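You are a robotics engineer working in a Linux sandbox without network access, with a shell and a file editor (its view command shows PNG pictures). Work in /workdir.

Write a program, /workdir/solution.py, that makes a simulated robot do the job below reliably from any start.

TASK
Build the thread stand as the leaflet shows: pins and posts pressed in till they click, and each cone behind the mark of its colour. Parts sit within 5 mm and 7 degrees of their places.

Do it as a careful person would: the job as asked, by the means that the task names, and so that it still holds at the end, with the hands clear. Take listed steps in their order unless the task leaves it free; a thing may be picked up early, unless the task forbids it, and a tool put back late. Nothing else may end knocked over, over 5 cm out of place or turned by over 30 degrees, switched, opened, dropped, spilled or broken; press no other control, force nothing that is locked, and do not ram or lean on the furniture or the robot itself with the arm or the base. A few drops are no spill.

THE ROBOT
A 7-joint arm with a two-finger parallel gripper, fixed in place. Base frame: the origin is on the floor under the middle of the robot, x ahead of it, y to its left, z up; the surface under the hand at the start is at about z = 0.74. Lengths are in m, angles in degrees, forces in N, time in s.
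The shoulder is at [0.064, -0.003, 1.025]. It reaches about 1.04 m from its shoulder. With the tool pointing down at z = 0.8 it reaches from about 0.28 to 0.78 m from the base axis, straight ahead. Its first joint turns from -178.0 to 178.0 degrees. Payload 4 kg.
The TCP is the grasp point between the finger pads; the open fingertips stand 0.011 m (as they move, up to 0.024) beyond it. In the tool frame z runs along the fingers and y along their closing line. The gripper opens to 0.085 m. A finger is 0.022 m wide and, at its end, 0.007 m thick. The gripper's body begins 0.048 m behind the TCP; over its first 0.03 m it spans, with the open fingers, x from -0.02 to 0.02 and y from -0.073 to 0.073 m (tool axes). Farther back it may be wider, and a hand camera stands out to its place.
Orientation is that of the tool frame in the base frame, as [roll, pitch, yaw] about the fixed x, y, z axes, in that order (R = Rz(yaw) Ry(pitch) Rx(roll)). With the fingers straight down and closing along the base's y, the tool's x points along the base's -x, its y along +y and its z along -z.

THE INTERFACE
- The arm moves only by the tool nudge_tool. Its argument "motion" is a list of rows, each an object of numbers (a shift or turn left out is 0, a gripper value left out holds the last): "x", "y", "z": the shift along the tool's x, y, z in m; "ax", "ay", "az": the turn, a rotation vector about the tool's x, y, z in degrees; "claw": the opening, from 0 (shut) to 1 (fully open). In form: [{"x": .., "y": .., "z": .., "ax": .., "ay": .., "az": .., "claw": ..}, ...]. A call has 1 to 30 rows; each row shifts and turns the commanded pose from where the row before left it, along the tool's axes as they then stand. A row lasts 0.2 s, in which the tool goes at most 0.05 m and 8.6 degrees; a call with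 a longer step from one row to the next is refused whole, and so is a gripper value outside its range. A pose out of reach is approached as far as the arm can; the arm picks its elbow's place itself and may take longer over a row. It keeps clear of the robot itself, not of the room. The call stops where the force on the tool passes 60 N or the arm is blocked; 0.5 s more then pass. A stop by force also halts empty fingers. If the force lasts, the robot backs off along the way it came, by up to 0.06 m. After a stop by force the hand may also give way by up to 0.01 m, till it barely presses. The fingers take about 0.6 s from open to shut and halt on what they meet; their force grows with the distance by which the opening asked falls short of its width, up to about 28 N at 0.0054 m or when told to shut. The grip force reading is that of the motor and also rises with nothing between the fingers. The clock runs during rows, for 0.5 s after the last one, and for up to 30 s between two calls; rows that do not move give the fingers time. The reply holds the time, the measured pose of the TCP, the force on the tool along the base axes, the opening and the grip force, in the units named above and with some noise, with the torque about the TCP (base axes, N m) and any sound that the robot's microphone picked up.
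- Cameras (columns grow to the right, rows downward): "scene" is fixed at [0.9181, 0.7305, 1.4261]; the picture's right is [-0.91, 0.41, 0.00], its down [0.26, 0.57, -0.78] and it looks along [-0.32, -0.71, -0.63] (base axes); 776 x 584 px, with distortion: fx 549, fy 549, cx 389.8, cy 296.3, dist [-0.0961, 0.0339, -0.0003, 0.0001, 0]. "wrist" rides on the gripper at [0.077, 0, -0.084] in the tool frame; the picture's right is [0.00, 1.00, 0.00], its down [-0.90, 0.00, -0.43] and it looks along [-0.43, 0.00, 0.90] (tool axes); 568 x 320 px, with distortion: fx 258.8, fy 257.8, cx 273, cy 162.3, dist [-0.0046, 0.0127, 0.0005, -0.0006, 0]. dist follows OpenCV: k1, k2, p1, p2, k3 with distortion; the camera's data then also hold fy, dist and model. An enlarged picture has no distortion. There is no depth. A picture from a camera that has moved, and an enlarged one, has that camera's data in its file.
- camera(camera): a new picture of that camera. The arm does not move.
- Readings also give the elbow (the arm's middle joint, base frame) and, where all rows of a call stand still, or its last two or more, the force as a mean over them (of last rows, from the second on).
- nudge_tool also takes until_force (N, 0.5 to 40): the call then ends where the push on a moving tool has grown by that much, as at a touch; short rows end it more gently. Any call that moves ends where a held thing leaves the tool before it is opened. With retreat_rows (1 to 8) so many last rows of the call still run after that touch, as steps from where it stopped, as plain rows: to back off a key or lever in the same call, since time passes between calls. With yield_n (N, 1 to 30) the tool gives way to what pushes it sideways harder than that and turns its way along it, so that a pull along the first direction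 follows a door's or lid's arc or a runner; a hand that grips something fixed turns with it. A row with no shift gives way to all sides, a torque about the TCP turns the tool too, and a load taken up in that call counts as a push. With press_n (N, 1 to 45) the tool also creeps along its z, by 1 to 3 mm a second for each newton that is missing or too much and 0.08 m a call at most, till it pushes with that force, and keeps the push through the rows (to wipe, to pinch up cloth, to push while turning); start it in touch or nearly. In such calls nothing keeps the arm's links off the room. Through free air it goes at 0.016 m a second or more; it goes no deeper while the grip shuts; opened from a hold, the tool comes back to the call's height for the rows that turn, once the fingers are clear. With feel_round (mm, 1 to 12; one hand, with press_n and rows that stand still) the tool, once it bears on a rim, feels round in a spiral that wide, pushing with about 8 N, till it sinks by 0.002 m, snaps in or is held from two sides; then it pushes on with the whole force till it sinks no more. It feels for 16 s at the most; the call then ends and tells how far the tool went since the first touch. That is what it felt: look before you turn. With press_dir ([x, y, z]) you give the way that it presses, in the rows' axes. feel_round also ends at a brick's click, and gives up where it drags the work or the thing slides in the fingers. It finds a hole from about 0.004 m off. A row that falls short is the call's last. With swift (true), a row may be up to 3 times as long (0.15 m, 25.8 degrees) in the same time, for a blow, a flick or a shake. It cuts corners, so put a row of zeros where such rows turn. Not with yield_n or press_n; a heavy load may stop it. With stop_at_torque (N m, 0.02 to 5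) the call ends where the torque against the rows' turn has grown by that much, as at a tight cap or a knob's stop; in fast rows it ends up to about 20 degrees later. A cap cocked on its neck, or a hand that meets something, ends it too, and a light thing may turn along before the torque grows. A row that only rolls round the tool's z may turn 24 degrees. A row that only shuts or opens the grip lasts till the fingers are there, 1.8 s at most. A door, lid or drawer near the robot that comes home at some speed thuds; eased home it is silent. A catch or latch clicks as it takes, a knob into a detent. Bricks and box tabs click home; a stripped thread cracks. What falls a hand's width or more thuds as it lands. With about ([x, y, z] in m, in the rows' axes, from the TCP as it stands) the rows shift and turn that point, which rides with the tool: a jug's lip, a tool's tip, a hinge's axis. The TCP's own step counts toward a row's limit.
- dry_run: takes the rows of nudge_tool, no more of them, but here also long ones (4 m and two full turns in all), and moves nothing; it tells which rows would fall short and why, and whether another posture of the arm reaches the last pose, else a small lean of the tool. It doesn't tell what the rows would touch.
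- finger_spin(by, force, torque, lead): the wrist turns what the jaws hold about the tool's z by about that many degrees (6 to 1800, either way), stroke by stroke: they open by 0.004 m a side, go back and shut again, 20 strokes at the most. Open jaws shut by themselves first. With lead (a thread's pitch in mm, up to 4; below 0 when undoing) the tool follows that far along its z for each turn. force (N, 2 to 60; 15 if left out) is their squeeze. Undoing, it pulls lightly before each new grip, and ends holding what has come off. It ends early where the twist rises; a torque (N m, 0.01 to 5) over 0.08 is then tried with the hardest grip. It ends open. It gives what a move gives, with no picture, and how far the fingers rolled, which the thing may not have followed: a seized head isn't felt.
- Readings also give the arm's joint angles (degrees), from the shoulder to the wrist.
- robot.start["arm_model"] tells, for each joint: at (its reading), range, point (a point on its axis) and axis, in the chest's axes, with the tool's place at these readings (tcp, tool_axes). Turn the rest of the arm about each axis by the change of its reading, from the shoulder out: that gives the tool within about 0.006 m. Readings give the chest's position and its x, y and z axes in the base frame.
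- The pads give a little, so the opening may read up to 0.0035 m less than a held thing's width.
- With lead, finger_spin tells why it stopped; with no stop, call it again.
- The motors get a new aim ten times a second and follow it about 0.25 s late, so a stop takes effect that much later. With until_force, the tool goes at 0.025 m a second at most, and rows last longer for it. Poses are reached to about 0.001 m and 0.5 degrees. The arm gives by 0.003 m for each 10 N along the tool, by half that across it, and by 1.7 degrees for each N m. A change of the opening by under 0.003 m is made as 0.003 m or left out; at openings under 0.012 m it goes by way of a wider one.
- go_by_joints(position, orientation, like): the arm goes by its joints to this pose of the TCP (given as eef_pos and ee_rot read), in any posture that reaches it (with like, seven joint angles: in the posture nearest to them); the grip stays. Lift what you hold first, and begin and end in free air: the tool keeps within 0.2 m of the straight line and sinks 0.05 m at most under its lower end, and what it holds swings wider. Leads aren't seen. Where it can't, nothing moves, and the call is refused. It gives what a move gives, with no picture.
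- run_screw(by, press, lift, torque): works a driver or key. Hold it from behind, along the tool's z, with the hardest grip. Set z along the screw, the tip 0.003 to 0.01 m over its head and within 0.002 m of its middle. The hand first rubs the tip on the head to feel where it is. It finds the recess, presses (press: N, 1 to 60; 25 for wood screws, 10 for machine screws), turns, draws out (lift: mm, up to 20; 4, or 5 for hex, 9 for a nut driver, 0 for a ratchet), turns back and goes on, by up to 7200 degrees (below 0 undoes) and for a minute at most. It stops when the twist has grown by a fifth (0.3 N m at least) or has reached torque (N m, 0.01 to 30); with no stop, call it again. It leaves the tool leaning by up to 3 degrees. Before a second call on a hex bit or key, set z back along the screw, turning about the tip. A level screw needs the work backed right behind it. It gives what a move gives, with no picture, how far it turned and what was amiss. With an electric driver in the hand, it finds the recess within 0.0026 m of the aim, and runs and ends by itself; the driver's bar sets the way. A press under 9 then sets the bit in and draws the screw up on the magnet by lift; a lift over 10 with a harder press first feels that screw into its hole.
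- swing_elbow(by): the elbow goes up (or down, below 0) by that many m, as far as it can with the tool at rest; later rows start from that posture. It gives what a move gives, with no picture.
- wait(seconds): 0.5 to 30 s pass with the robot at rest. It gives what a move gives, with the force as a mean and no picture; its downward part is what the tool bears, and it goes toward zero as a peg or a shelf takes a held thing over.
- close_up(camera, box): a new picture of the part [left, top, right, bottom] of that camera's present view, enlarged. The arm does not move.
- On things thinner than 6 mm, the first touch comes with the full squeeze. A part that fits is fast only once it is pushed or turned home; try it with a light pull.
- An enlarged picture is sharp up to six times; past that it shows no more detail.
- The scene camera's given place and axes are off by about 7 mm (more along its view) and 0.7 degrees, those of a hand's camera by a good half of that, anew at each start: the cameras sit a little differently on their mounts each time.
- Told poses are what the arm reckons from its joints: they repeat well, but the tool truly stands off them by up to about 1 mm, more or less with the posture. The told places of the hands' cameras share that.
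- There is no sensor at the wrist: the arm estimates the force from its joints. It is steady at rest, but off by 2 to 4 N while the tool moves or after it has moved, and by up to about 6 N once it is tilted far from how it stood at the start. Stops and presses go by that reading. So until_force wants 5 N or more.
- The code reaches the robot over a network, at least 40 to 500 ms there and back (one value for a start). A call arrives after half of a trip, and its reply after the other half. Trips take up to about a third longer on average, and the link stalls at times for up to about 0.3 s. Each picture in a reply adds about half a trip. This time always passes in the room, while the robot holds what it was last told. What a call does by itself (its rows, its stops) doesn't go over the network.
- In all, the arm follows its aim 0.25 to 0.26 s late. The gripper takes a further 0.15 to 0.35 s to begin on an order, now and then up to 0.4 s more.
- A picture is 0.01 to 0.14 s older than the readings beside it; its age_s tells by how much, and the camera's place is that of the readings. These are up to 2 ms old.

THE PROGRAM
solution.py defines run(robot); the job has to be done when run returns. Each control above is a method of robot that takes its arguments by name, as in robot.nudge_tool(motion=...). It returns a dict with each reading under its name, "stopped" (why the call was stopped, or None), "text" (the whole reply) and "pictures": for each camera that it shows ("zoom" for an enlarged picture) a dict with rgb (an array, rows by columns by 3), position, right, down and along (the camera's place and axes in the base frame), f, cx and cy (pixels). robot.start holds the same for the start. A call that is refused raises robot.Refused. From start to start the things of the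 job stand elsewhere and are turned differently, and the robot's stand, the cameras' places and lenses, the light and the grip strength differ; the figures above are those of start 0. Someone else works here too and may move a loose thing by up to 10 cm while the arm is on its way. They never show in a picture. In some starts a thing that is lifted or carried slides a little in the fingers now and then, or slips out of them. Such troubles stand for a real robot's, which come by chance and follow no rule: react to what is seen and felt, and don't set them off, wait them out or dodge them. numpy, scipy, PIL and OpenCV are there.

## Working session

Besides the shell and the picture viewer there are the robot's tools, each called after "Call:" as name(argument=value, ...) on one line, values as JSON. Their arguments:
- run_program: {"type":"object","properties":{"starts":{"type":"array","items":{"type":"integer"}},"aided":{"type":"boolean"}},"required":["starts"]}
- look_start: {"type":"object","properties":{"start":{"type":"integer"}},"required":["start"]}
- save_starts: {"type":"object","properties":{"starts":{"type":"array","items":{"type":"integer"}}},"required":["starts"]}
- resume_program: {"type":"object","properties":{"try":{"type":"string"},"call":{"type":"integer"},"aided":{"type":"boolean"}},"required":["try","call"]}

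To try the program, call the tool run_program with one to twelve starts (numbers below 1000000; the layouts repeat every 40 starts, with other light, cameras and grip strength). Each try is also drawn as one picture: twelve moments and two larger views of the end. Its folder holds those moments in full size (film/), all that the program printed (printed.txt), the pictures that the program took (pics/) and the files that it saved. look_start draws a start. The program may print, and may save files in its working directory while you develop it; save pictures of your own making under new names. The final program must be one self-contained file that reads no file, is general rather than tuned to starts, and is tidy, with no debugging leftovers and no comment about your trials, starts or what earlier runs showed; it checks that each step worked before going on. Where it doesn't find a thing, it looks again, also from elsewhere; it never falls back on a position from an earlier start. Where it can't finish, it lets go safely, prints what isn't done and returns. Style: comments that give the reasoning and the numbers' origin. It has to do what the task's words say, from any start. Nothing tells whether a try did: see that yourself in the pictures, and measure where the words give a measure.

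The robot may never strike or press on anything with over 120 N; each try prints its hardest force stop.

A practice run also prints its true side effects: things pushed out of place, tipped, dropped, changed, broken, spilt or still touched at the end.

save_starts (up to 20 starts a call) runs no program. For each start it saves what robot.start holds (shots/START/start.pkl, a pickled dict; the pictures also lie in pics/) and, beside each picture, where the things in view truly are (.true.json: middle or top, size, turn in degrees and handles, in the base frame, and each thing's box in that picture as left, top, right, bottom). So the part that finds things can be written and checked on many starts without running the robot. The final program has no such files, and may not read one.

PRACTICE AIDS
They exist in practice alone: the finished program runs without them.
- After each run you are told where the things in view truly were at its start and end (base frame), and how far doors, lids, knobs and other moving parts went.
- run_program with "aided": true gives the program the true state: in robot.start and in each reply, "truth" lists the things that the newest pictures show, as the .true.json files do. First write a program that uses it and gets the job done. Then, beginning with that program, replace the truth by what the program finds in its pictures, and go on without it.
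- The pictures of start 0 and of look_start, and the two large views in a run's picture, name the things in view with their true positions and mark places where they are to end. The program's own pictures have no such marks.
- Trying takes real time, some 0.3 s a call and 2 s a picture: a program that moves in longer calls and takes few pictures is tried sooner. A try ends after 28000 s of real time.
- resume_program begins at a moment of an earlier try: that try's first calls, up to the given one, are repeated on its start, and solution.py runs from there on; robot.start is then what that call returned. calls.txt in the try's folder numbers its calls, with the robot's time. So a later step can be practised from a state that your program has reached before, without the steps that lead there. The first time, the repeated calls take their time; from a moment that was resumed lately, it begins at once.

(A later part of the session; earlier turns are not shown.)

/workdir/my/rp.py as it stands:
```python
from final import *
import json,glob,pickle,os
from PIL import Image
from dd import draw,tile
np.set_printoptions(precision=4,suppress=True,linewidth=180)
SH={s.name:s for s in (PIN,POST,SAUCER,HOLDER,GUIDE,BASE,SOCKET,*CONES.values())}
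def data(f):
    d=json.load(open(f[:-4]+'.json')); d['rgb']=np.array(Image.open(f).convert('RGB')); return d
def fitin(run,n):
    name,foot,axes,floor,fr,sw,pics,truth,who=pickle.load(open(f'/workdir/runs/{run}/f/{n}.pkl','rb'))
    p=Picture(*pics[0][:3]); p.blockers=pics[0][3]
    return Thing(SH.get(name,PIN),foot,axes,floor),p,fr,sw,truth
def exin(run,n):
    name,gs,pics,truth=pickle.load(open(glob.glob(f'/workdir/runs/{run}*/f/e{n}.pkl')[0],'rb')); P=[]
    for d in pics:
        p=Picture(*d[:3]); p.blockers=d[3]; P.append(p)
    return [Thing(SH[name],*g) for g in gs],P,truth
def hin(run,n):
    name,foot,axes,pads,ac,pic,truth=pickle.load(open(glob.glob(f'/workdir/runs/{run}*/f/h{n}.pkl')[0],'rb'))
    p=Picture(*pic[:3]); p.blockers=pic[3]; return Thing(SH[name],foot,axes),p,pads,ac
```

```bash
cd /workdir/my; sed -n 250,468p p4.py
```

```text
                guesses = [g for share, _, g in guesses[:4] if share > 0.4]
                if not guesses:
                    return None, 0
        return max((measure_fallen(guess, pictures) for guess in guesses), key=lambda result: result[1])

    def examine_rod(self, rod):
        """The same for a lying rod. Its top is a post's thin end or, as a pin's ends look alike, the handier one."""
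        things = self.loose + self.stand()
        for margin in (0.07, 0.025):        # only a part of it may have been spotted
            self.look_down(rod.middle)
            picture = self.arm.close_up(rod.balls()[:, :3], margin).hide_behind(things)
            rod, share = measure_lying_rod(rod, picture, things + [self.base])
            if share < 0.35:
                return None, 0
        if rod.shape is POST:
            return turned_to_tip(rod, picture), share
        return min(rod, rod.flipped, key=lambda r: (self.plan_grasp(r) or [np.inf])[-1]), share

    def sightings(self, shape):
        """What may be a missing part, each with its share; the search begins at the nearest station."""
        known = [t.foot for t in self.loose if t.shape is shape]
        for station in sorted(STATIONS, key=lambda s: length(s - self.arm.place[:2])) + FARTHER_STATIONS:
            picture = self.survey(station)
            fresh = [t for t in self.loose if t.shape is shape and all(length(t.foot - k) > 0.006 for k in known)]
            self.loose = [t for t in self.loose if t not in fresh]
            for part in fresh:
                yield (part, 1) if shape in RODS else self.examine([part])
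            if station in self.views:
                for guesses in find_fallen(picture, self.views[station], shape, self.loose + self.stand()):
                    yield self.examine_rod(guesses[0]) if shape in RODS else self.examine(guesses)

    def look_for(self, shape):
        """Searches for a part till one shows clearly, else gives the likeliest, or None."""
        best, most = None, 0.45
        for part, share in self.sightings(shape):
            if part is None or any(t.shape is shape and length(t.middle - part.middle) < 0.015
                                   for t in self.loose + self.stand()):
                continue
            share -= 0.05 * sum(part.distance(place) < 0.03 for place, _ in self.failed)    # nothing was there before
            if share > most:
                best, most = part, share
            if most > 0.65:
                break
        self.loose += [best] if best else []
        return best

    def choose(self, shape):
        """The part to take next: one that has gone astray, as it may lie in the way, else the handiest."""
        for again in (False, True):
            if again:
                self.loose = [t for t in self.loose if t.shape is not shape]
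            short = self.count(shape) < sum(s is shape for s, _ in self.built + self.to_do)
            stray = self.look_for(shape) if short else None
            if stray and self.plan_grasp(stray):
                return stray
            plans = [(self.plan_grasp(t), t) for t in self.loose if t.shape is shape]
            if any(plan for plan, _ in plans):
                return min((p for p in plans if p[0]), key=lambda p: p[0][2])[1]
        raise Missing('the hand cannot get at one' if plans else 'none was found')

    # ---- the base

    def draw_base_near(self):
        """Hooks the open fingers over the base's far side and slides it to where the arm can build on it."""
        arm = self.arm

        def hook(x, y, height):
            # As upright as the arm reaches, since leaning fingers climb onto the base.
            tilt = max(np.degrees(np.arcsin((x - arm.shoulder[0] - arm.arm_length + 0.035) / arm.hand_length)), -2)
            axes = hand(0, tilt)
            return np.array([x, y, TABLE + height + 0.011 * (abs(axes[2, 0]) - axes[2, 2])]), axes

        for _ in range(3):
            self.travel(self.base.foot + [-0.05, 0, 0.16], hand(0, 25), OPEN)
            if not self.check_base():
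                self.find_base()
            x, y, _ = self.base.foot
            if x < WORK_X + 0.012:
                return
            side = BASE.size[0] / 2
            self.travel(*hook(x + side + 0.02, y, 0.045), OPEN)
            if not arm.move(*hook(x + side + 0.02, y, 0.003), step=0.015, touch=8):
                for goal in np.linspace(x + side + 0.008, WORK_X + side, 4):
                    arm.move(*hook(goal, y, 0.003 if goal > x + side else 0.0), step=0.008, loaded=True)
                arm.move(arm.place + 0.008 * X, step=0.01, loaded=True)
                self.base.foot[0] = arm.place[0] - side - 0.019
            arm.move(arm.place + 0.05 * UP, loaded=True)
        raise Trouble('the base did not come within reach')

    # ---- taking a part

    def grasps(self, part):
        """Tool poses that hold the part, each with how unhandy it is."""
        shape, axis = part.shape, part.axes[:, 2]
        height, depth, handy = GRIPS[shape]
        tilts, frames = handy + OTHER_TILTS, [part.axes @ turn(a * UP) for a in range(0, 360, 15)]
        points = [height * UP]
        if shape is GUIDE:
            tilts, frames = handy + (0, 35), [part.axes @ turn(a * UP) for a in (90, -90)]
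            points = [[0, y, height] for y in (0, 0.025, -0.025, 0.05, -0.05)]
        elif part.lean > 45:
            tilts, depth, points = OTHER_TILTS, 0.014, [h * UP for h in FALLEN_GRIPS[shape]]
        if part.lying:
            frames = [np.c_[np.cross(side, axis), side, axis] for side in np.outer((1, -1), unit(np.cross(UP, axis)))]
        support = BOARD if part.lowest > BOARD - 0.005 else TABLE
        for (rank, tilt), (k, point), frame in itertools.product(enumerate(tilts), enumerate(part.point(points)), frames):
            axes = frame @ hand(0, tilt)
            if axes[2, 2] > -np.cos(np.radians(MOST_LEAN)):
                continue
            place = point - (fingertip(WIDTHS[shape]) - depth) * axes[:, 2]
            tips = fingertips(place, axes, shape)
            ground = np.where(self.base.distance(tips * [1, 1, 0] + (DECK - 0.005) * UP) < 0.002, DECK, support)
            lift = max((ground + 0.0012 - tips[:, 2]).max(), 0)     # fingertips that touch a board would drag it
            place = place + lift * UP
            if bite(part, place, axes) < LEAST_BITE:
                continue
            # Rods go in at any tilt at which they can be stood up; the other parts only at their own.
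            regrasps = 2 if abs(tilt) > MOST_LEAN else int(shape not in RODS + (GUIDE,) and tilt not in handy)
            failures = sum(length(place - p) < 0.012 and length(turn_vector(axes.T @ a)) < 20 for p, a in self.failed)
            yield place, axes, (REGRASP * regrasps + 0.003 * rank + 0.002 * k + 0.01 * failures + lift
                                + 0.00003 * abs(wrapped(yaw_of(axes) - bearing(place))))

    def plan_grasp(self, part):
        widths = opening(part.shape, part.lying), WIDTHS[part.shape]
        return self.best_pose(self.grasps(part), widths, HOVER, ignore=part)

    def measure_loose(self, part):
        """The part as a close look shows it; None if it isn't there."""
        if part.shape in RODS and not part.lying:
            picture = self.arm.close_up([part.foot + SOCKET.height * UP, part.top], 0.014)
            socket = Thing(SOCKET, part.foot)
            socket, share = fit(socket, [picture], on_level(socket, 0.002))
            seen, share = self.measure_rod(part.shape, (socket if share > 0.45 else part).foot, picture)
            return seen if share > 0.55 else None
        picture = self.arm.close_up(part.balls()[:, :3], 0.015)
        height = part.shift(UP, 0.0003 if part.shape in RODS else 0.003)        # a rod's width doesn't tell it
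        freedoms = on_level(part, 0.004) + [height, part.swing(X, 0.3), part.swing(Y, 0.3)]
        seen, share = fit(part, [picture], freedoms, swept=3 if part.lying else 2)
        return seen if share > (0.4 if part.lying else 0.6) else None       # what lies is in the hand's shadow

    def approach(self, part):
        """Hovers over the part till two close looks agree on it; gives it as seen and the grasp for it."""
        grasp = self.plan_grasp(part)
        for look in range(5):
            if grasp is None:
                raise Trouble('the hand cannot get at it')
            place, axes, _ = grasp
            self.travel(place + HOVER * UP, axes, opening(part.shape, part.lying))
            if part.lying and not look:     # the leaning hand draws the upper arm down towards the leaflet
                self.arm.raise_elbow()
            seen = self.measure_loose(part)
            self.loose.remove(part)
            if seen is None:
                self.failed.append((place, axes))
                raise Trouble('it is no longer where it was')
            self.loose.append(seen)
            shift, part = length(seen.middle - part.middle), seen
            grasp = min(self.grasps(part), default=None,
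                        key=lambda g: length(g[0] - place) + 0.002 * length(turn_vector(g[1].T @ axes)))
            if shift > 0.004 or grasp is None or length(grasp[0] - place) > 0.008:
                grasp = self.plan_grasp(part)       # it may now be near something else
            elif look:
                return part, grasp
        raise Trouble('it keeps moving')

    def take(self, part):
        """Takes the part up and notes how it sits in the hand."""
        arm, shape = self.arm, part.shape
        part, (place, axes, cost) = self.approach(part)
        self.loose.remove(part)
        self.failed.append((place, axes))
        fallen = part.lean > 6
        # What is under a fallen part isn't known, so there the fingertips go down till they feel it.
        if arm.move(place - 0.005 * fallen * UP, axes, step=0.007, touch=7):
            if arm.place[2] > place[2] + (0.009 if fallen else 0.004) or bite(part, arm.place, axes) < LEAST_BITE:
                raise Trouble('the fingers met something on the way down')
            arm.move(arm.place + (0.001 + fingertip(WIDTHS[shape]) - fingertip(arm.width)) * UP, loaded=True)
        arm.grip(0)
        if abs(arm.width - WIDTHS[shape]) > (0.006 if shape in CONES.values() else 0.0035):     # cones taper
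            raise Trouble('the fingers did not close on it')
        self.failed.pop()
        arm.holding, self.origin, self.ready = arm.width, part, cost < REGRASP
        # The pads centre the part between them and square it to themselves.
        middle, axes = arm.axes.T @ (part.middle - arm.place), arm.axes.T @ part.axes
        square = (Rotation.align_vectors(axes[:, [2]].T * [1, 0, 1], axes[:, [2]].T)[0]).as_matrix()
        self.held = centred(shape, middle * [1, 0, 1], square @ axes)
        arm.move(arm.place + 0.035 * (UP if fallen else part.axes[:, 2]), step=0.01, loaded=True)
        if fallen:
            self.measure_held()

    def put_down(self):
        """Sets the held part on the table beside the base, so that it can be taken in a better grip: upright
        if this grip allows that, else on its side. Gives it as it is left."""
        arm, held = self.arm, self.held
        upright_tilt = np.degrees(np.arctan2(held.axes[0, 2], -held.axes[2, 2]))
        standing = abs(upright_tilt) < MOST_LEAN + 2 and held.shape not in RODS
        tilt = upright_tilt if standing else min(wrapped(upright_tilt + np.array([90, -90])), key=abs)

        def rested(part):
            return part.moved(part.shift(UP, TABLE - part.lowest))

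        def handy(place, axes):
            part = rested(Thing(held.shape, place + axes @ held.foot, axes @ held.axes))
            clear = all((t.distance(part.balls()[:, :3]) > 0.015).all()
                        for t in self.loose + self.stand() + [self.base, self.leaflet])
            grasp = clear and self.plan_grasp(part)
            return grasp and grasp[2] < REGRASP * (1 if standing or held.shape in RODS else 2)

        options = []
        for x, y, yaw in itertools.product((-0.09, -0.11, 0.09), (0, 0.05, -0.05, 0.1, -0.1), range(-135, 136, 15)):
            axes = hand(yaw, tilt)
            part = Thing(held.shape, axes @ held.foot, axes @ held.axes)
            lowest = min(part.lowest, fingertips(0 * UP, axes, held.shape)[:, 2].min())
            place = self.base.point([x, y, -lowest]) - part.middle * [1, 1, 0]
            # What lies is taken again from the other side, so the hand then turns least if it lies crosswise.
            options.append((place + 0.003 * UP, axes, 0.02 * abs(y) + 0.00002 * abs(abs(yaw) - 90 * (not standing))))
        best = self.best_pose(options, (opening(held.shape, not standing), WIDTHS[held.shape]), HOVER, wanted=handy)
        if best is None:
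            raise Trouble('there is no room to put it down')
```

```bash
cd /workdir/runs; ls | tail; ls 036_start27; cat 036_start27/printed.txt; tail -70 036_start27/log.txt | cut -c1-220
```

```text
034_start5
034_start7
034_start9
035_start11
035_start14
035_start9
036_start16
036_start21
036_start27
036_start33
calls.txt
f
film
film.png
log.txt
pics
printed.txt
solution.py
Stopped, because the holder is not to be had. Not in place: holder, red cone, yellow cone, blue cone, post, post, guide.
  237 c155    . touch  [0.678, 0.0683, 0.7861] F [0.4, 0.6, 2.5] w 0.0519
  237 c155 insert 0.078 yaw 0 err [ 0.8 -0.6  0. ] tilt 0 cpu 1.1
  243 c160  f53 is_seated saucer q 0.89 [0.6828 0.0674 0.7619] d [ 0.5 -0.5 -0.1] lean 0.0 err [ 0.8 -0.6  0.4] tilt 0
  243 c160 install saucer 0.078 [-8.6, 35.4, -26.5, 91.0, 34.8, 35.7, -35.4] cpu 1.9
  248 c163  f54 measure_loose saucer q 0.98 [ 0.6605 -0.2256  0.7481] d [-0.  -0.8  0.1] lean 0.0 err [ 0.5 -0.6  0.6] tilt 0
  250 c165  f55 measure_loose saucer q 0.98 [ 0.6606 -0.2258  0.748 ] d [ 0.  -0.2 -0.1] lean 0.0 err [ 0.6 -0.8  0.5] tilt 0
  258 c168 take True yaw -15 t0 30 w 0.0519 [-31.4, 45.3, -13.9, 98.3, 37.1, 8.9, -26.0] cpu 0.5
  261 c170    . INJECTED: the held thing left the tool  [0.6563, -0.2254, 0.8973] F [-0.4, 0.4, 0.0] w 0.0
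  261 c170 !! insert it slipped out of the fingers [ 0.6563 -0.2254  0.8973] [-39.7, 38.6, -27.2, 94.2, 35.0, 23.3, -21.8]
  268 c175 survey (0.55, -0.28) gui(661,-365) soc(691,-305) pos(691,-305) soc(591,-306) pos(591,-306) red(662,326) yel(572,326) blu(751,326) hol(661,246) hol(572,246) hol(751,246) soc(751,187) soc(661,187) soc(572,187) s
  278 c181  e56 examine saucer True 0.97 3 [ 0.6606 -0.2267  0.7535] lean 0 err [ 1.6 -0.7  0.5] tilt 0
  278 c181 look_for saucer [ 0.6606 -0.2267  0.7535] cpu 3.0
  285 c184  f57 measure_loose saucer q 0.97 [ 0.6601 -0.2267  0.748 ] d [-0.5 -0.   0.1] lean 0.1 err [ 1.1 -0.7  0.5] tilt 0
  287 c186  f58 measure_loose saucer q 0.96 [ 0.6602 -0.2267  0.7481] d [0.1 0.  0.1] lean 0.1 err [ 1.2 -0.7  0.6] tilt 0
  295 c189 take True yaw -15 t0 30 w 0.0519 [-31.5, 45.4, -13.8, 98.4, 36.3, 9.0, -25.4] cpu 0.5
  301 c192  f59 check_base base q 0.84 [ 0.6866 -0.0098  0.74  ] d [-0.2  0.3  0. ] lean 0.0 err [1.6 0.2 0. ] tilt 0
  301 c193  f60 sight pin q 0.83 [ 0.6826 -0.0102  0.748 ] d [-0.3 -0.5 -0. ] lean 0.1 err [ 1.5 -0.3 -0.5] tilt 0
  301 c194  h61 held saucer q 0.95 [-0.1  0.6  0.1] twist 0.0  err [ 1.1 -0.6 -0.1] tilt 0
  315 c200    . touch  [0.6772, -0.0094, 0.7858] F [0.6, 1.0, 1.1] w 0.0519
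  315 c200 insert 0.0 yaw 0 err [ 1.   0.  -0.3] tilt 0 cpu 1.0
  322 c205  f62 is_seated saucer q 0.86 [ 0.683  -0.0104  0.7618] d [ 0.4 -0.6 -0.2] lean 0.0 err [ 1.  -0.4  0.3] tilt 0
  322 c205 install saucer 0.0 [-21.3, 36.0, -31.7, 91.9, 33.6, 34.7, -25.3] cpu 5.4
  325 c207  f63 measure_loose saucer q 0.93 [ 0.5705 -0.2254  0.7481] d [-0.4 -0.6  0.1] lean 0.0 err [ 0.5 -0.4  0.6] tilt 0
  326 c209  f64 measure_loose saucer q 0.93 [ 0.5706 -0.2256  0.7479] d [ 0.1 -0.2 -0.2] lean 0.0 err [ 0.6 -0.6  0.4] tilt 0
  334 c212 take True yaw -30 t0 30 w 0.0538 [-12.9, 38.1, 12.2, 115.7, 42.0, -4.0, -52.0] cpu 0.4
  337 c214  f65 check_base base q 0.80 [ 0.6866 -0.01    0.74  ] d [-0.  -0.1  0. ] lean 0.0 err [1.6 0.  0. ] tilt 0
  337 c215  f66 sight pin q 0.83 [ 0.6832 -0.0883  0.748 ] d [ 0. -0. -0.] lean 0.1 err [ 1.2 -0.1 -0.5] tilt 0
  337 c216  h67 held saucer q 0.91 [-0.3  0.8  0.2] twist 0.0  err [1.5 0.2 0.5] tilt 0
  351 c222    . touch  [0.6788, -0.089, 0.7863] F [0.3, -0.3, 1.2] w 0.0538
  351 c222 insert -0.078 yaw 20 err [ 0.9 -0.  -0.2] tilt 0 cpu 0.9
  358 c227  f68 is_seated saucer q 0.88 [ 0.6835 -0.088   0.7618] d [ 0.4  0.  -0.2] lean 0.0 err [1.5 0.  0.3] tilt 0
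  358 c227 install saucer -0.078 [-36.8, 41.4, -45.3, 89.0, 42.4, 39.9, -22.6] cpu 1.5
  362 c228    ~moved cone holder [0.615 0.3   0.768] tilt 0 tcp [ 0.6736 -0.0877  0.9229]
  362 c229  f69 measure_loose holder q 0.00 [0.5722 0.2463 0.748 ] d [0. 0. 0.] lean 0.0 err [-42.8 -53.7   0. ] tilt 0
  362 c229 !! take it is no longer where it was [0.5678 0.2442 0.8371] [11.6, 36.5, -17.6, 112.1, 69.5, 7.4, -60.6]
  368 c233 survey (0.55, 0.28) gui(661,-365) soc(691,-305) pos(691,-305) soc(591,-306) pos(591,-306) soc(751,187) soc(661,187) soc(572,187) red(662,326) yel(572,326) blu(752,326) hol(618,299) hol(662,246) hol(750,246) cp
  378 c239  e70 examine holder True 0.72 3 [0.6162 0.2993 0.7681] lean 1 err [ 1.2 -0.7  0.1] tilt 0
  378 c239 look_for holder [0.6162 0.2993 0.7681] cpu 2.7
  383 c241  f71 measure_loose holder q 0.96 [0.7512 0.2465 0.7485] d [ 1.2 -0.   0.5] lean 0.0 err [ 1.2 -0.5  0.5] tilt 0
  384 c243  f72 measure_loose holder q 0.96 [0.7512 0.2466 0.7486] d [-0.1  0.1  0.1] lean 0.0 err [ 1.1 -0.4  0.6] tilt 0
  392 c246 take True yaw 30 t0 30 w 0.0347 [-2.4, 59.4, -38.8, 75.6, 52.5, 29.8, -23.0] cpu 0.4
  397 c249  f73 check_base base q 0.81 [ 0.6867 -0.01    0.74  ] d [0.1 0.  0. ] lean 0.0 err [1.7 0.  0. ] tilt 0
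  397 c250  f74 sight pin q 0.88 [0.6823 0.0678 0.748 ] d [ 0.3 -0.5 -0. ] lean 0.2 err [ 1.4 -0.3 -0.5] tilt 0
  397 c251  h75 held holder q 0.97 [-0.   0.5 -0.4] twist 0.0  err [ 0.6 -0.2  0.2] tilt 0
  410 c257    . touch  [0.6772, 0.069, 0.8031] F [-0.7, 1.5, 2.4] w 0.0347
  410 c257 insert 0.078 yaw -0 err [ 1.1 -0.5  0.3] tilt 0 cpu 1.1
  416 c262  f76 is_seated holder q 0.76 [0.6816 0.0672 0.7739] d [-0.6 -0.8  0.9] lean 0.0 err [ 0.6 -0.8  0.9] tilt 0
  416 c262 install holder 0.078 [-13.2, 37.3, -34.1, 90.5, 41.3, 38.5, -39.6] cpu 5.2
  421 c265  f77 measure_loose holder q 0.96 [0.661  0.2466 0.7484] d [-0.5  0.1  0.4] lean 0.0 err [ 1.  -0.4  0.4] tilt 0
  423 c267  f78 measure_loose holder q 0.95 [0.6611 0.2466 0.7484] d [0.1 0.  0. ] lean 0.0 err [ 1.1 -0.4  0.4] tilt 0
  430 c270 take True yaw 45 t0 30 w 0.0343 [-10.1, 55.0, -44.5, 92.2, 55.3, 23.1, -14.2] cpu 0.5
  435 c273    . INJECTED: the held thing left the tool  [0.6573, 0.1962, 0.936] F [-0.7, 0.1, 1.2] w 0.0
  435 c273 !! insert it slipped out of the fingers [0.6573 0.1962 0.936 ] [-18.6, 43.8, -53.8, 90.7, 44.6, 35.7, -12.2]
  441 c277 survey (0.55, 0.28) gui(661,-365) soc(691,-305) pos(691,-305) soc(591,-306) pos(591,-306) soc(751,187) soc(661,187) soc(572,187) red(662,327) yel(573,326) blu(752,327) hol(618,299) hol(663,231) cpu 0.6
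  451 c283  e79 examine holder True 0.71 3 [0.6629 0.2302 0.768 ] lean 1 err [0.9 0.2 0. ] tilt 0
  451 c283 look_for holder [0.6629 0.2302 0.768 ] cpu 3.2
  456 c285  f80 measure_loose holder q 0.85 [0.6633 0.2305 0.7485] d [0.4 0.2 0.5] lean 0.5 err [1.3 0.4 0.5] tilt 0
  458 c287  f81 measure_loose holder q 0.90 [0.6633 0.2305 0.7484] d [-0.   0.  -0.1] lean 0.4 err [1.2 0.4 0.4] tilt 0
  466 c290 take True yaw 60 t0 30 w 0.0347 [-18.8, 62.1, -55.2, 87.0, 46.7, 31.6, 15.9] cpu 0.5
  471 c293  f82 check_base base q 0.90 [ 0.6867 -0.0099  0.74  ] d [-0.  0.  0.] lean 0.0 err [1.7 0.1 0. ] tilt 0
  471 c294  f83 sight pin q 0.88 [ 0.6826 -0.0101  0.748 ] d [ 0.1 -0.5 -0. ] lean 0.2 err [ 0.7 -0.3 -0.5] tilt 0
  471 c295  h84 held holder q 0.97 [-0.2  0.6  0.1] twist 0.2  err [ 0.6 -0.7  0.7] tilt 1
  485 c301    . touch  [0.6784, -0.0091, 0.8028] F [-0.1, -0.6, 1.6] w 0.0347
  485 c301 insert 0.0 yaw 0 err [ 0.5 -0.8  0.5] tilt 0 cpu 1.1
  491 c306  f85 is_seated holder q 0.79 [ 0.6835 -0.0101  0.7735] d [ 0.9 -0.2  0.5] lean 0.0 err [ 1.5 -0.1  0.5] tilt 0
  491 c306 install holder 0.0 [-23.3, 37.0, -35.1, 91.8, 37.2, 35.6, -28.3] cpu 5.9
  494 c308 survey (0.55, 0.0) gui(661,-365) soc(691,-305) pos(691,-305) soc(591,-306) pos(591,-306) soc(751,187) soc(661,187) soc(572,187) red(662,327) yel(573,326) blu(752,327) hol(616,299) cpu 0.6
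  505 c314  e86 examine holder True 0.71 3 [0.6164 0.2992 0.7686] lean 0 err [ 1.4 -0.8  0.6] tilt 0
  505 c314 look_for holder [0.6164 0.2992 0.7686] cpu 2.9
  505 c314 install holder -0.078 [-16.3, 18.3, -47.1, 93.7, 30.4, 54.1, -40.6] cpu 3.7
```

```bash
cd /workdir/runs; tail -42 036_start16/log.txt | cut -c1-220; cd ../my; cat mk.sh; cat xp4.py; cat ob.py
```

```text
  200 c123 insert -0.078 yaw -0 err [ 0.4 -0.3  0. ] tilt 0 cpu 1.4
  206 c128  f46 is_seated pin q 0.81 [ 0.6805 -0.0886  0.7485] d [0.  0.1 0.5] lean 0.1 err [ 0.5 -0.4  0. ] tilt 0
  206 c128 install pin -0.078 [-33.5, 38.5, -37.8, 89.7, 33.6, 36.8, -16.4] cpu 2.4
  210 c131  f47 measure_loose saucer q 1.00 [ 0.7499 -0.226   0.7478] d [ 1.2 -0.1 -0.2] lean 0.0 err [-0.1 -1.   0.3] tilt 0
  212 c133  f48 measure_loose saucer q 1.00 [ 0.7501 -0.2263  0.7481] d [ 0.2 -0.3  0.3] lean 0.0 err [ 0.1 -1.3  0.6] tilt 0
  220 c136 take True yaw -15 t0 30 w 0.0519 [-30.7, 54.5, -22.0, 78.8, 39.8, 22.6, -26.3] cpu 0.5
  227 c140  f49 check_base base q 0.72 [ 0.6852 -0.0102  0.74  ] d [0.4 0.2 0. ] lean 0.0 err [ 0.2 -0.2  0. ] tilt 0
  227 c141  f50 sight pin q 0.85 [0.6815 0.0675 0.748 ] d [-0.8 -0.4 -0. ] lean 0.3 err [ 0.1 -0.6 -0.5] tilt 0
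  227 c142  h51 held saucer q 0.96 [-0.1  0.2  0.3] twist 0.0  err [ 0.6 -0.4 -0.7] tilt 0
  241 c148    . touch  [0.6772, 0.0677, 0.7869] F [-1.4, 0.8, 1.5] w 0.0519
  241 c148 insert 0.078 yaw -0 err [ 0.3 -0.5  0. ] tilt 0 cpu 1.0
  248 c153  f52 is_seated saucer q 0.88 [0.6817 0.0666 0.7616] d [ 0.1 -1.2 -0.4] lean 0.0 err [-0.3 -0.4  0.1] tilt 0
  248 c153 install saucer 0.078 [-12.2, 36.6, -32.2, 91.0, 39.7, 37.3, -38.3] cpu 1.8
  253 c156  f53 measure_loose saucer q 1.00 [ 0.6598 -0.226   0.7477] d [ 1.1  1.4 -0.3] lean 0.0 err [-0.2 -1.   0.2] tilt 0
  255 c158  f54 measure_loose saucer q 1.00 [ 0.6597 -0.2258  0.7479] d [-0.1  0.2  0.2] lean 0.0 err [-0.3 -0.8  0.4] tilt 0
  263 c161 take True yaw -15 t0 30 w 0.0519 [-32.7, 45.6, -15.6, 98.7, 42.3, 9.2, -30.6] cpu 0.5
  269 c164    . INJECTED: the held thing left the tool  [0.6426, -0.0992, 0.93] F [0.0, 0.2, 1.8] w 0.0
  269 c164 !! insert it slipped out of the fingers [ 0.6426 -0.0992  0.93  ] [-32.7, 31.6, -32.2, 101.1, 37.9, 25.2, -28.4]
  275 c168 survey (0.55, 0.0) gui(660,-366) soc(689,-307) pos(689,-307) soc(589,-306) pos(589,-306) red(660,326) yel(572,326) blu(750,326) soc(749,186) soc(660,186) soc(570,186) sau(571,-225) hol(659,245) hol(571,245) ho
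  286 c174  e55 examine saucer True 0.68 3 [ 0.6528 -0.2073  0.7525] lean 179 err [-0.2 -1.3 -0.5] tilt 180
  286 c174 look_for saucer [ 0.6528 -0.2073  0.7525] cpu 3.2
  295 c177  f56 measure_loose saucer q 0.80 [ 0.6531 -0.2062  0.7588] d [0.3 1.1 0.8] lean 179.1 err [ 0.1 -0.2  0.3] tilt 180
  297 c179  f57 measure_loose saucer q 0.78 [ 0.653  -0.2062  0.7589] d [-0.1 -0.   0. ] lean 179.1 err [ 0.1 -0.2  0.4] tilt 180
  305 c183  h58 held saucer q 0.62 [-1.3  0.2  0.1] twist 0.2  err [ 0.3 -0.2  0.3] tilt 180
  305 c183 take False yaw -69 t0 -135 w 0.0534 [18.2, 55.1, 29.7, 94.9, 48.7, 25.7, -116.0] cpu 0.9
  318 c188  h59 held saucer q 0.64 [0.4 0.1 0.3] twist 0.0  err [ 0.3 -0.9 -0.1] tilt 89
  322 c189    . touch  [0.5749, 0.0083, 0.7725] F [-1.5, -0.3, 1.1] w 0.0534
  325 c191    ~moved felted saucer [ 0.582 -0.009  0.767] tilt 90 tcp [0.575  0.0081 0.7725]
  335 c194 put_down (array([ 0.5752, -0.0098,  0.768 ]), 90, 0, [-2.6, 10.2, -3.2, 81.3, 1.0, 63.3, -0.6]) cpu 0.7
  341 c197  f60 measure_loose saucer q 0.96 [ 0.5765 -0.0038  0.7665] d [ 1.3  0.5 -1.5] lean 90.0 err [ 0.5 -0.3 -0.5] tilt 90
  343 c199  f61 measure_loose saucer q 0.90 [ 0.5764 -0.0037  0.7663] d [-0.   0.1 -0.2] lean 90.1 err [ 0.5 -0.2 -0.7] tilt 90
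  351 c203  h62 held saucer q 0.85 [ 0.1 -0.4  0.1] twist 0.1  err [-0.2 -0.1 -0.4] tilt 90
  351 c203 take False yaw 91 t0 -53 w 0.0534 [-30.7, 55.1, -17.6, 82.5, -23.7, 59.3, 124.5] cpu 0.9
  351 c203 !! put_down there is no room to put it down [ 0.5763 -0.0115  0.8013] [-30.7, 55.1, -17.6, 82.5, -23.7, 59.3, 124.5]
  354 c204 !! put_down there is no room to put it down [ 0.5766 -0.011   0.8413] [-30.2, 51.1, -16.7, 81.7, -24.5, 63.6, 122.7]
  356 c205 !! put_down there is no room to put it down [ 0.5767 -0.0106  0.8817] [-30.3, 47.6, -17.1, 80.2, -24.3, 67.8, 120.0]
  358 c206 !! put_down there is no room to put it down [ 0.5763 -0.0099  0.9221] [-30.4, 44.4, -17.5, 78.1, -24.2, 72.3, 117.3]
  360 c207 !! put_down there is no room to put it down [ 0.576  -0.0092  0.9622] [-30.4, 41.6, -17.9, 75.3, -24.1, 77.1, 114.5]
  362 c208 !! put_down there is no room to put it down [ 0.5759 -0.0081  1.0021] [-30.4, 39.3, -18.3, 71.7, -24.2, 82.1, 111.5]
  364 c209 !! put_down there is no room to put it down [ 0.5754 -0.0073  1.0424] [-30.2, 37.5, -18.6, 67.4, -24.4, 87.3, 108.4]
  366 c210 !! install the saucer could not be put in place [ 0.5748 -0.0056  1.0828] [-29.8, 36.2, -19.0, 62.2, -24.7, 92.7, 105.0]
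  377 c216    . touch  [0.5771, -0.0112, 0.7659] F [-1.1, 0.1, 3.1] w 0.0534
cd /workdir/my; cat p1.py p2.py p3.py p4.py > final.py; if [ "$1" = final ]; then cp final.py ../solution.py; else cat final.py dev.py > ../solution.py; fi; python -m py_compile ../solution.py; rm -rf ../__pycache__

_DROPS.update(saucer=(2,), holder=(2,), cone=(2,), guide=(1,))
# an offline Builder
from rp import *
class R:
    Refused=RuntimeError
    start=pickle.load(open(sorted(glob.glob('/workdir/shots/*/start.pkl'))[0],'rb'))
    def camera(s,camera): return {'pictures':{'wrist':s.start['pictures']['wrist']}}
def builder(stage='cone'):
    b=Builder(R()); b.base=Thing(BASE,[.688,-.01,TABLE]); b.leaflet=Thing(Easel(),[.494,0,TABLE]); b.marks={-.078:'red',0.:'yellow',.078:'blue'}
    b.to_do=b.steps()
    while stage not in b.to_do[0][0].name: b.built.append(b.to_do.pop(0))
    b.loose=[Thing(SOCKET,[x,.187,BOARD]) for x in (.57,.66,.75)]+[Thing(SOCKET,[x,-.305,BOARD]) for x in (.59,.69)]
    left=[s for s,_ in b.to_do]
    b.loose+=[Thing(POST,[x,-.305,BOARD]) for x in (.59,.69)[:left.count(POST)]]+[Thing(GUIDE,[.66,-.365,GUIDE_REST],turn(90*UP))]
    b.loose+=[Thing(PIN,[x,.187,BOARD]) for x in (.75,.66,.57)[:left.count(PIN)]]+[Thing(SAUCER,[x,-.225,BOARD]) for x in (.75,.66,.57)[:left.count(SAUCER)]]
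    b.loose+=[Thing(HOLDER,[x,.247,BOARD]) for x in (.75,.66,.57)[:left.count(HOLDER)]]+[Thing(CONES[c],[x,.327,BOARD]) for c,x in (('red',.66),('yellow',.57),('blue',.75)) if CONES[c] in left]
    return b
def why(b,part,n=30):
    W=opening(part.shape,part.lying),WIDTHS[part.shape]; balls=np.vstack([hand_balls(w) for w in W])
    things=[t for t in b.loose+b.stand()+[b.base,b.leaflet] if t is not part]
    for place,axes,cost in sorted(b.grasps(part),key=lambda g:g[2])[:n]:
        g=b.gaps([(place+z*UP,axes) for z in np.linspace(0,HOVER,6)],balls,part); k=g.argmin()
        print('c %.3f yaw %4.0f lean %2.0f'%(cost,yaw_of(axes),np.degrees(np.arccos(min(1,-axes[2,2])))),'spare %.3f'%b.arm.spare_reach(place+.08*UP,axes),b.arm.joints_allow(place,axes),'%.1f'%(g[k]*1e3),(things[k].shape.name,things[k].foot[:2].round(2)) if k<len(things) else 'table')
if __name__=='__main__':
    G,P,tr=exin('022_start200',104); t,q=max((measure_fallen(g,P) for g in G),key=lambda r:r[1]); print(t.foot,t.top)
    b=builder(); b.loose=[x for x in b.loose if x.shape not in CONES.values()]+[t]; why(b,t)
```

```bash
cd /workdir/my; cat p3.py
```

```text
# ---------------------------------------------------------------- the arm

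class Trouble(Exception):
    """A step did not go as planned."""


class Stuck(Trouble):
    """The arm did not get where it was sent."""


class Missing(Trouble):
    """No part of the kind is to be had."""


OPEN = 0.085


def fingertip(width):
    """How far the fingertips stand beyond the TCP: they swing on 57 mm links, from 24 mm shut to 11 mm open."""
    return 0.0245 - 0.0571 + np.sqrt(0.0571 ** 2 - (width / 2 - 0.005) ** 2)


def hand_balls(width):
    """The hand as balls (place in the tool frame, radius), from the task's figures and pictures of it."""
    tip, y, balls = fingertip(width), width / 2, []

    def add(start, end, radius, count):
        balls.extend([*p, radius] for p in np.linspace(start, end, count))

    for side in (1, -1):
        for x in (0.007, -0.007):
            add([x, side * (y + 0.004), tip - 0.004], [x, side * (y + 0.004), tip - 0.036], 0.004, 6)    # pad
            add([x, side * (y + 0.023), tip - 0.046],
                [x, side * (0.046 + 0.23 * width), -0.07 - 0.2 * width], 0.008, 6)                      # outer link
            add([1.7 * x, side * (y + 0.008), tip - 0.046], [1.7 * x, side * 0.013, -0.075], 0.008, 6)   # inner link
        add([0, side * (y + 0.007), tip - 0.012], [0, side * (y + 0.012), tip - 0.04], 0.007, 4)        # finger
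    add([0, -0.022, -0.068], [0, 0.022, -0.068], 0.02, 3)           # palm
    add([0, 0, -0.098], [0, 0, -0.135], 0.04, 3)                    # body
    add([0, 0, -0.16], [0, 0, -0.28], 0.046, 5)                     # wrist
    add([0, 0, -0.31], [0, 0, -0.31], 0.07, 1)
    add([0.085, 0, -0.099], [0.085, 0, -0.099], 0.023, 1)           # camera and its bracket
    add([0.05, 0, -0.105], [0.065, 0, -0.105], 0.011, 2)
    add([0.055, -0.03, -0.155], [0.055, 0.03, -0.155], 0.02, 4)
    add([-0.048, 0, -0.088], [-0.048, 0, -0.102], 0.02, 2)          # plug
    return np.array(balls)


def between(start, end, shares):
    """Poses on the straight way between two poses (place, axes)."""
    spin = turn_vector(start[1].T @ end[1])
    return [(start[0] + (end[0] - start[0]) * s, start[1] @ turn(spin * s)) for s in shares]


def steps_for(start, end, step, degrees):
    return int(max(length(end[0] - start[0]) / step, length(turn_vector(start[1].T @ end[1])) / degrees)) + 1


class Arm:
    """Moves to poses in the base frame and takes pictures."""

    def __init__(self, robot):
        self.robot = robot
        self.holding = self.clicked = False
        self.mount, self.white = np.zeros(6), np.ones(3)
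        self.read(robot.start)
        self.aim = self.place, self.axes
        self.lens = self.picture()
        self.lens_on_tool = self.axes.T @ (self.lens.eye - self.place), self.axes.T @ self.lens.axes
        model = robot.start['arm_model']
        shoulder, elbow, wrist = np.array(model['point'])[[1, 3, 5]]
        self.shoulder = np.array(robot.start['chest position']) + model['point'][0] + (shoulder - model['point'][0]) * UP
        self.upper_arm, self.forearm = length(elbow - shoulder), length(wrist - elbow)
        self.arm_length = self.upper_arm + self.forearm
        self.hand_length = length(wrist - model['tcp'])

    def call(self, control, **arguments):
        try:
            return getattr(self.robot, control)(**arguments)
        except self.robot.Refused as refusal:
            raise Trouble(f'{control} was refused: {refusal}') from None

    def read(self, reply):
        self.place = np.array(reply['eef_pos'])
        self.axes = Rotation.from_euler('xyz', reply['ee_rot'], degrees=True).as_matrix()
        self.force, self.width, self.joints = np.array(reply['contact_force']), reply['width'], reply['joint angles']
        self.clicked |= any(word in row for row in reply['text'].splitlines() if row.startswith('heard')
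                            for word in ('snap', 'click'))

    def spare_reach(self, place, axes):
        return self.arm_length - length(place - self.hand_length * axes[:, 2] - self.shoulder)

    def forearm_balls(self, place, axes):
        """The forearm as balls, from the wrist on, with the elbow straight up."""
        wrist = place - self.hand_length * axes[:, 2]
        span, back = length(self.shoulder - wrist), unit(self.shoulder - wrist)
        cosine = np.clip((span ** 2 + self.forearm ** 2 - self.upper_arm ** 2) / (2 * span * self.forearm), -1, 1)
        towards = cosine * back + np.sqrt(1 - cosine ** 2) * unit(UP - back[2] * back)
        return np.c_[wrist + np.outer([0.08, 0.14, 0.2], towards), np.full(3, 0.05)]

    def joints_allow(self, place, axes):
        """The wrist bends by 117 degrees and rolls by 175 at most; some of both is kept in hand."""
        near, _, far = self.forearm_balls(place, axes)[:, :3]
        return (unit(near - far) @ axes[:, 2] > np.cos(np.radians(105))
                and abs(wrapped(yaw_of(axes) - bearing(place))) < 140)

    def move(self, place, axes=None, step=0.04, width=None, touch=None, loaded=False):
        """Goes straight to the pose. With `touch` (N) it stops at a touch and tells whether there was one."""
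        goal = np.array(place, float), self.aim[1] if axes is None else axes
        count = int(1.5 * steps_for(self.aim, goal, step, 7) + 0.5)     # easing makes the middle rows 1.5 times longer
        shares = np.linspace(0, 1, count + 1)
        poses = between(self.aim, goal, shares if touch else shares ** 2 * (3 - 2 * shares))
        rows = []
        for (p0, a0), (p1, a1) in zip(poses, poses[1:]):
            values = map(float, [*(a0.T @ (p1 - p0)), *turn_vector(a0.T @ a1)])
            rows.append(dict(zip(('x', 'y', 'z', 'ax', 'ay', 'az'), values)))
            if width is not None:
                rows[-1]['claw'] = min(width / OPEN, 1.0)
        for first in range(0, count, 30):
            reply = self.call('nudge_tool', motion=rows[first:first + 30], **({'until_force': touch} if touch else {}))
            self.read(reply)
            if reply['stopped']:
                break
        stopped = reply['stopped']
        if stopped:
            self.aim = self.place, self.axes
        elif loaded:
            self.aim = goal
        else:
            # Rows are relative, so the aim is reckoned; in free air the readings take out its drift.
            self.aim = between(goal, (self.place, self.axes), [0.4])[0]
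        if self.holding and (self.width < self.holding - 0.006 or 'left the tool' in (stopped or '')):
            self.holding = False
            raise Trouble('it slipped out of the fingers')
        if not (touch or loaded) and (stopped or length(self.place - goal[0]) > 0.008):
            self.aim = self.place, self.axes
            raise Stuck('the arm did not get there: ' + (stopped or 'it fell short'))
        return bool(stopped)

    def settle(self, place, axes):
        """Goes to the pose and takes up the half millimetre by which the arm stops short."""
        self.move(place, axes, step=0.015)
        for _ in range(3):
            if length((place - self.place)[:2]) < 0.0003 and length(turn_vector(axes.T @ self.axes)) < 0.2:
                break
            self.aim = self.place, self.axes
            self.move(place, axes, loaded=True)

    def grip(self, width):
        self.holding = False
        for _ in range(3):      # a stop by force halts the fingers too
            reply = self.call('nudge_tool', motion=[{'claw': min(width / OPEN, 1.0)}])
            self.read(reply)
            if not reply['stopped']:
                return
            self.aim = self.place, self.axes
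        raise Trouble('the fingers are blocked')

    def unfold(self):
        """From any starting posture to one with the elbow up and every joint mid-range, high over the table."""
        z = 1.25 if self.holding else 1.15
        self.move([*self.place[:2], max(self.place[2], z)], width=None if self.holding else OPEN, loaded=True)
        angles = Rotation.from_matrix(hand(0, 25)).as_euler('xyz', degrees=True)
        self.read(self.call('go_by_joints', position=[0.58, 0, z], orientation=list(angles),
                            like=[0, 15, 0, 80, 0, 60, 0]))
        self.aim = self.place, self.axes

    def raise_elbow(self):
        self.read(self.call('swing_elbow', by=0.2))

    def picture(self, box=None):
        if box is None:
            data = self.call('camera', camera='wrist')['pictures']['wrist']
        else:
            data = self.call('close_up', camera='wrist', box=[int(round(v)) for v in box])['pictures']['zoom']
        picture, balls = Picture(data, self.mount, self.white), hand_balls(self.width)
        picture.blockers = np.c_[self.place + balls[:, :3] @ self.axes.T, balls[:, 3]]
        return picture

    def close_up(self, points, margin):
        """An enlarged picture that shows these points and `margin` around them."""
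        self.lens.told = self.place + self.axes @ self.lens_on_tool[0], self.axes @ self.lens_on_tool[1]
        self.lens.remount(self.mount)
        points = np.atleast_2d(points)
        uv, pad = self.lens.pixel(points), margin * self.lens.scale(points)[:, None]
        size = np.array(self.lens.rgb.shape[1::-1])
        low, high = np.clip((uv - pad).min(0), 0, size), np.clip((uv + pad).max(0), 0, size)
        half = size / 2 * np.clip(((high - low) / size).max(), 1 / 6, 1)        # sharp up to six times
        middle = np.clip((low + high) / 2, half, size - half)
        return self.picture([*(middle - half), *(middle + half)])
```

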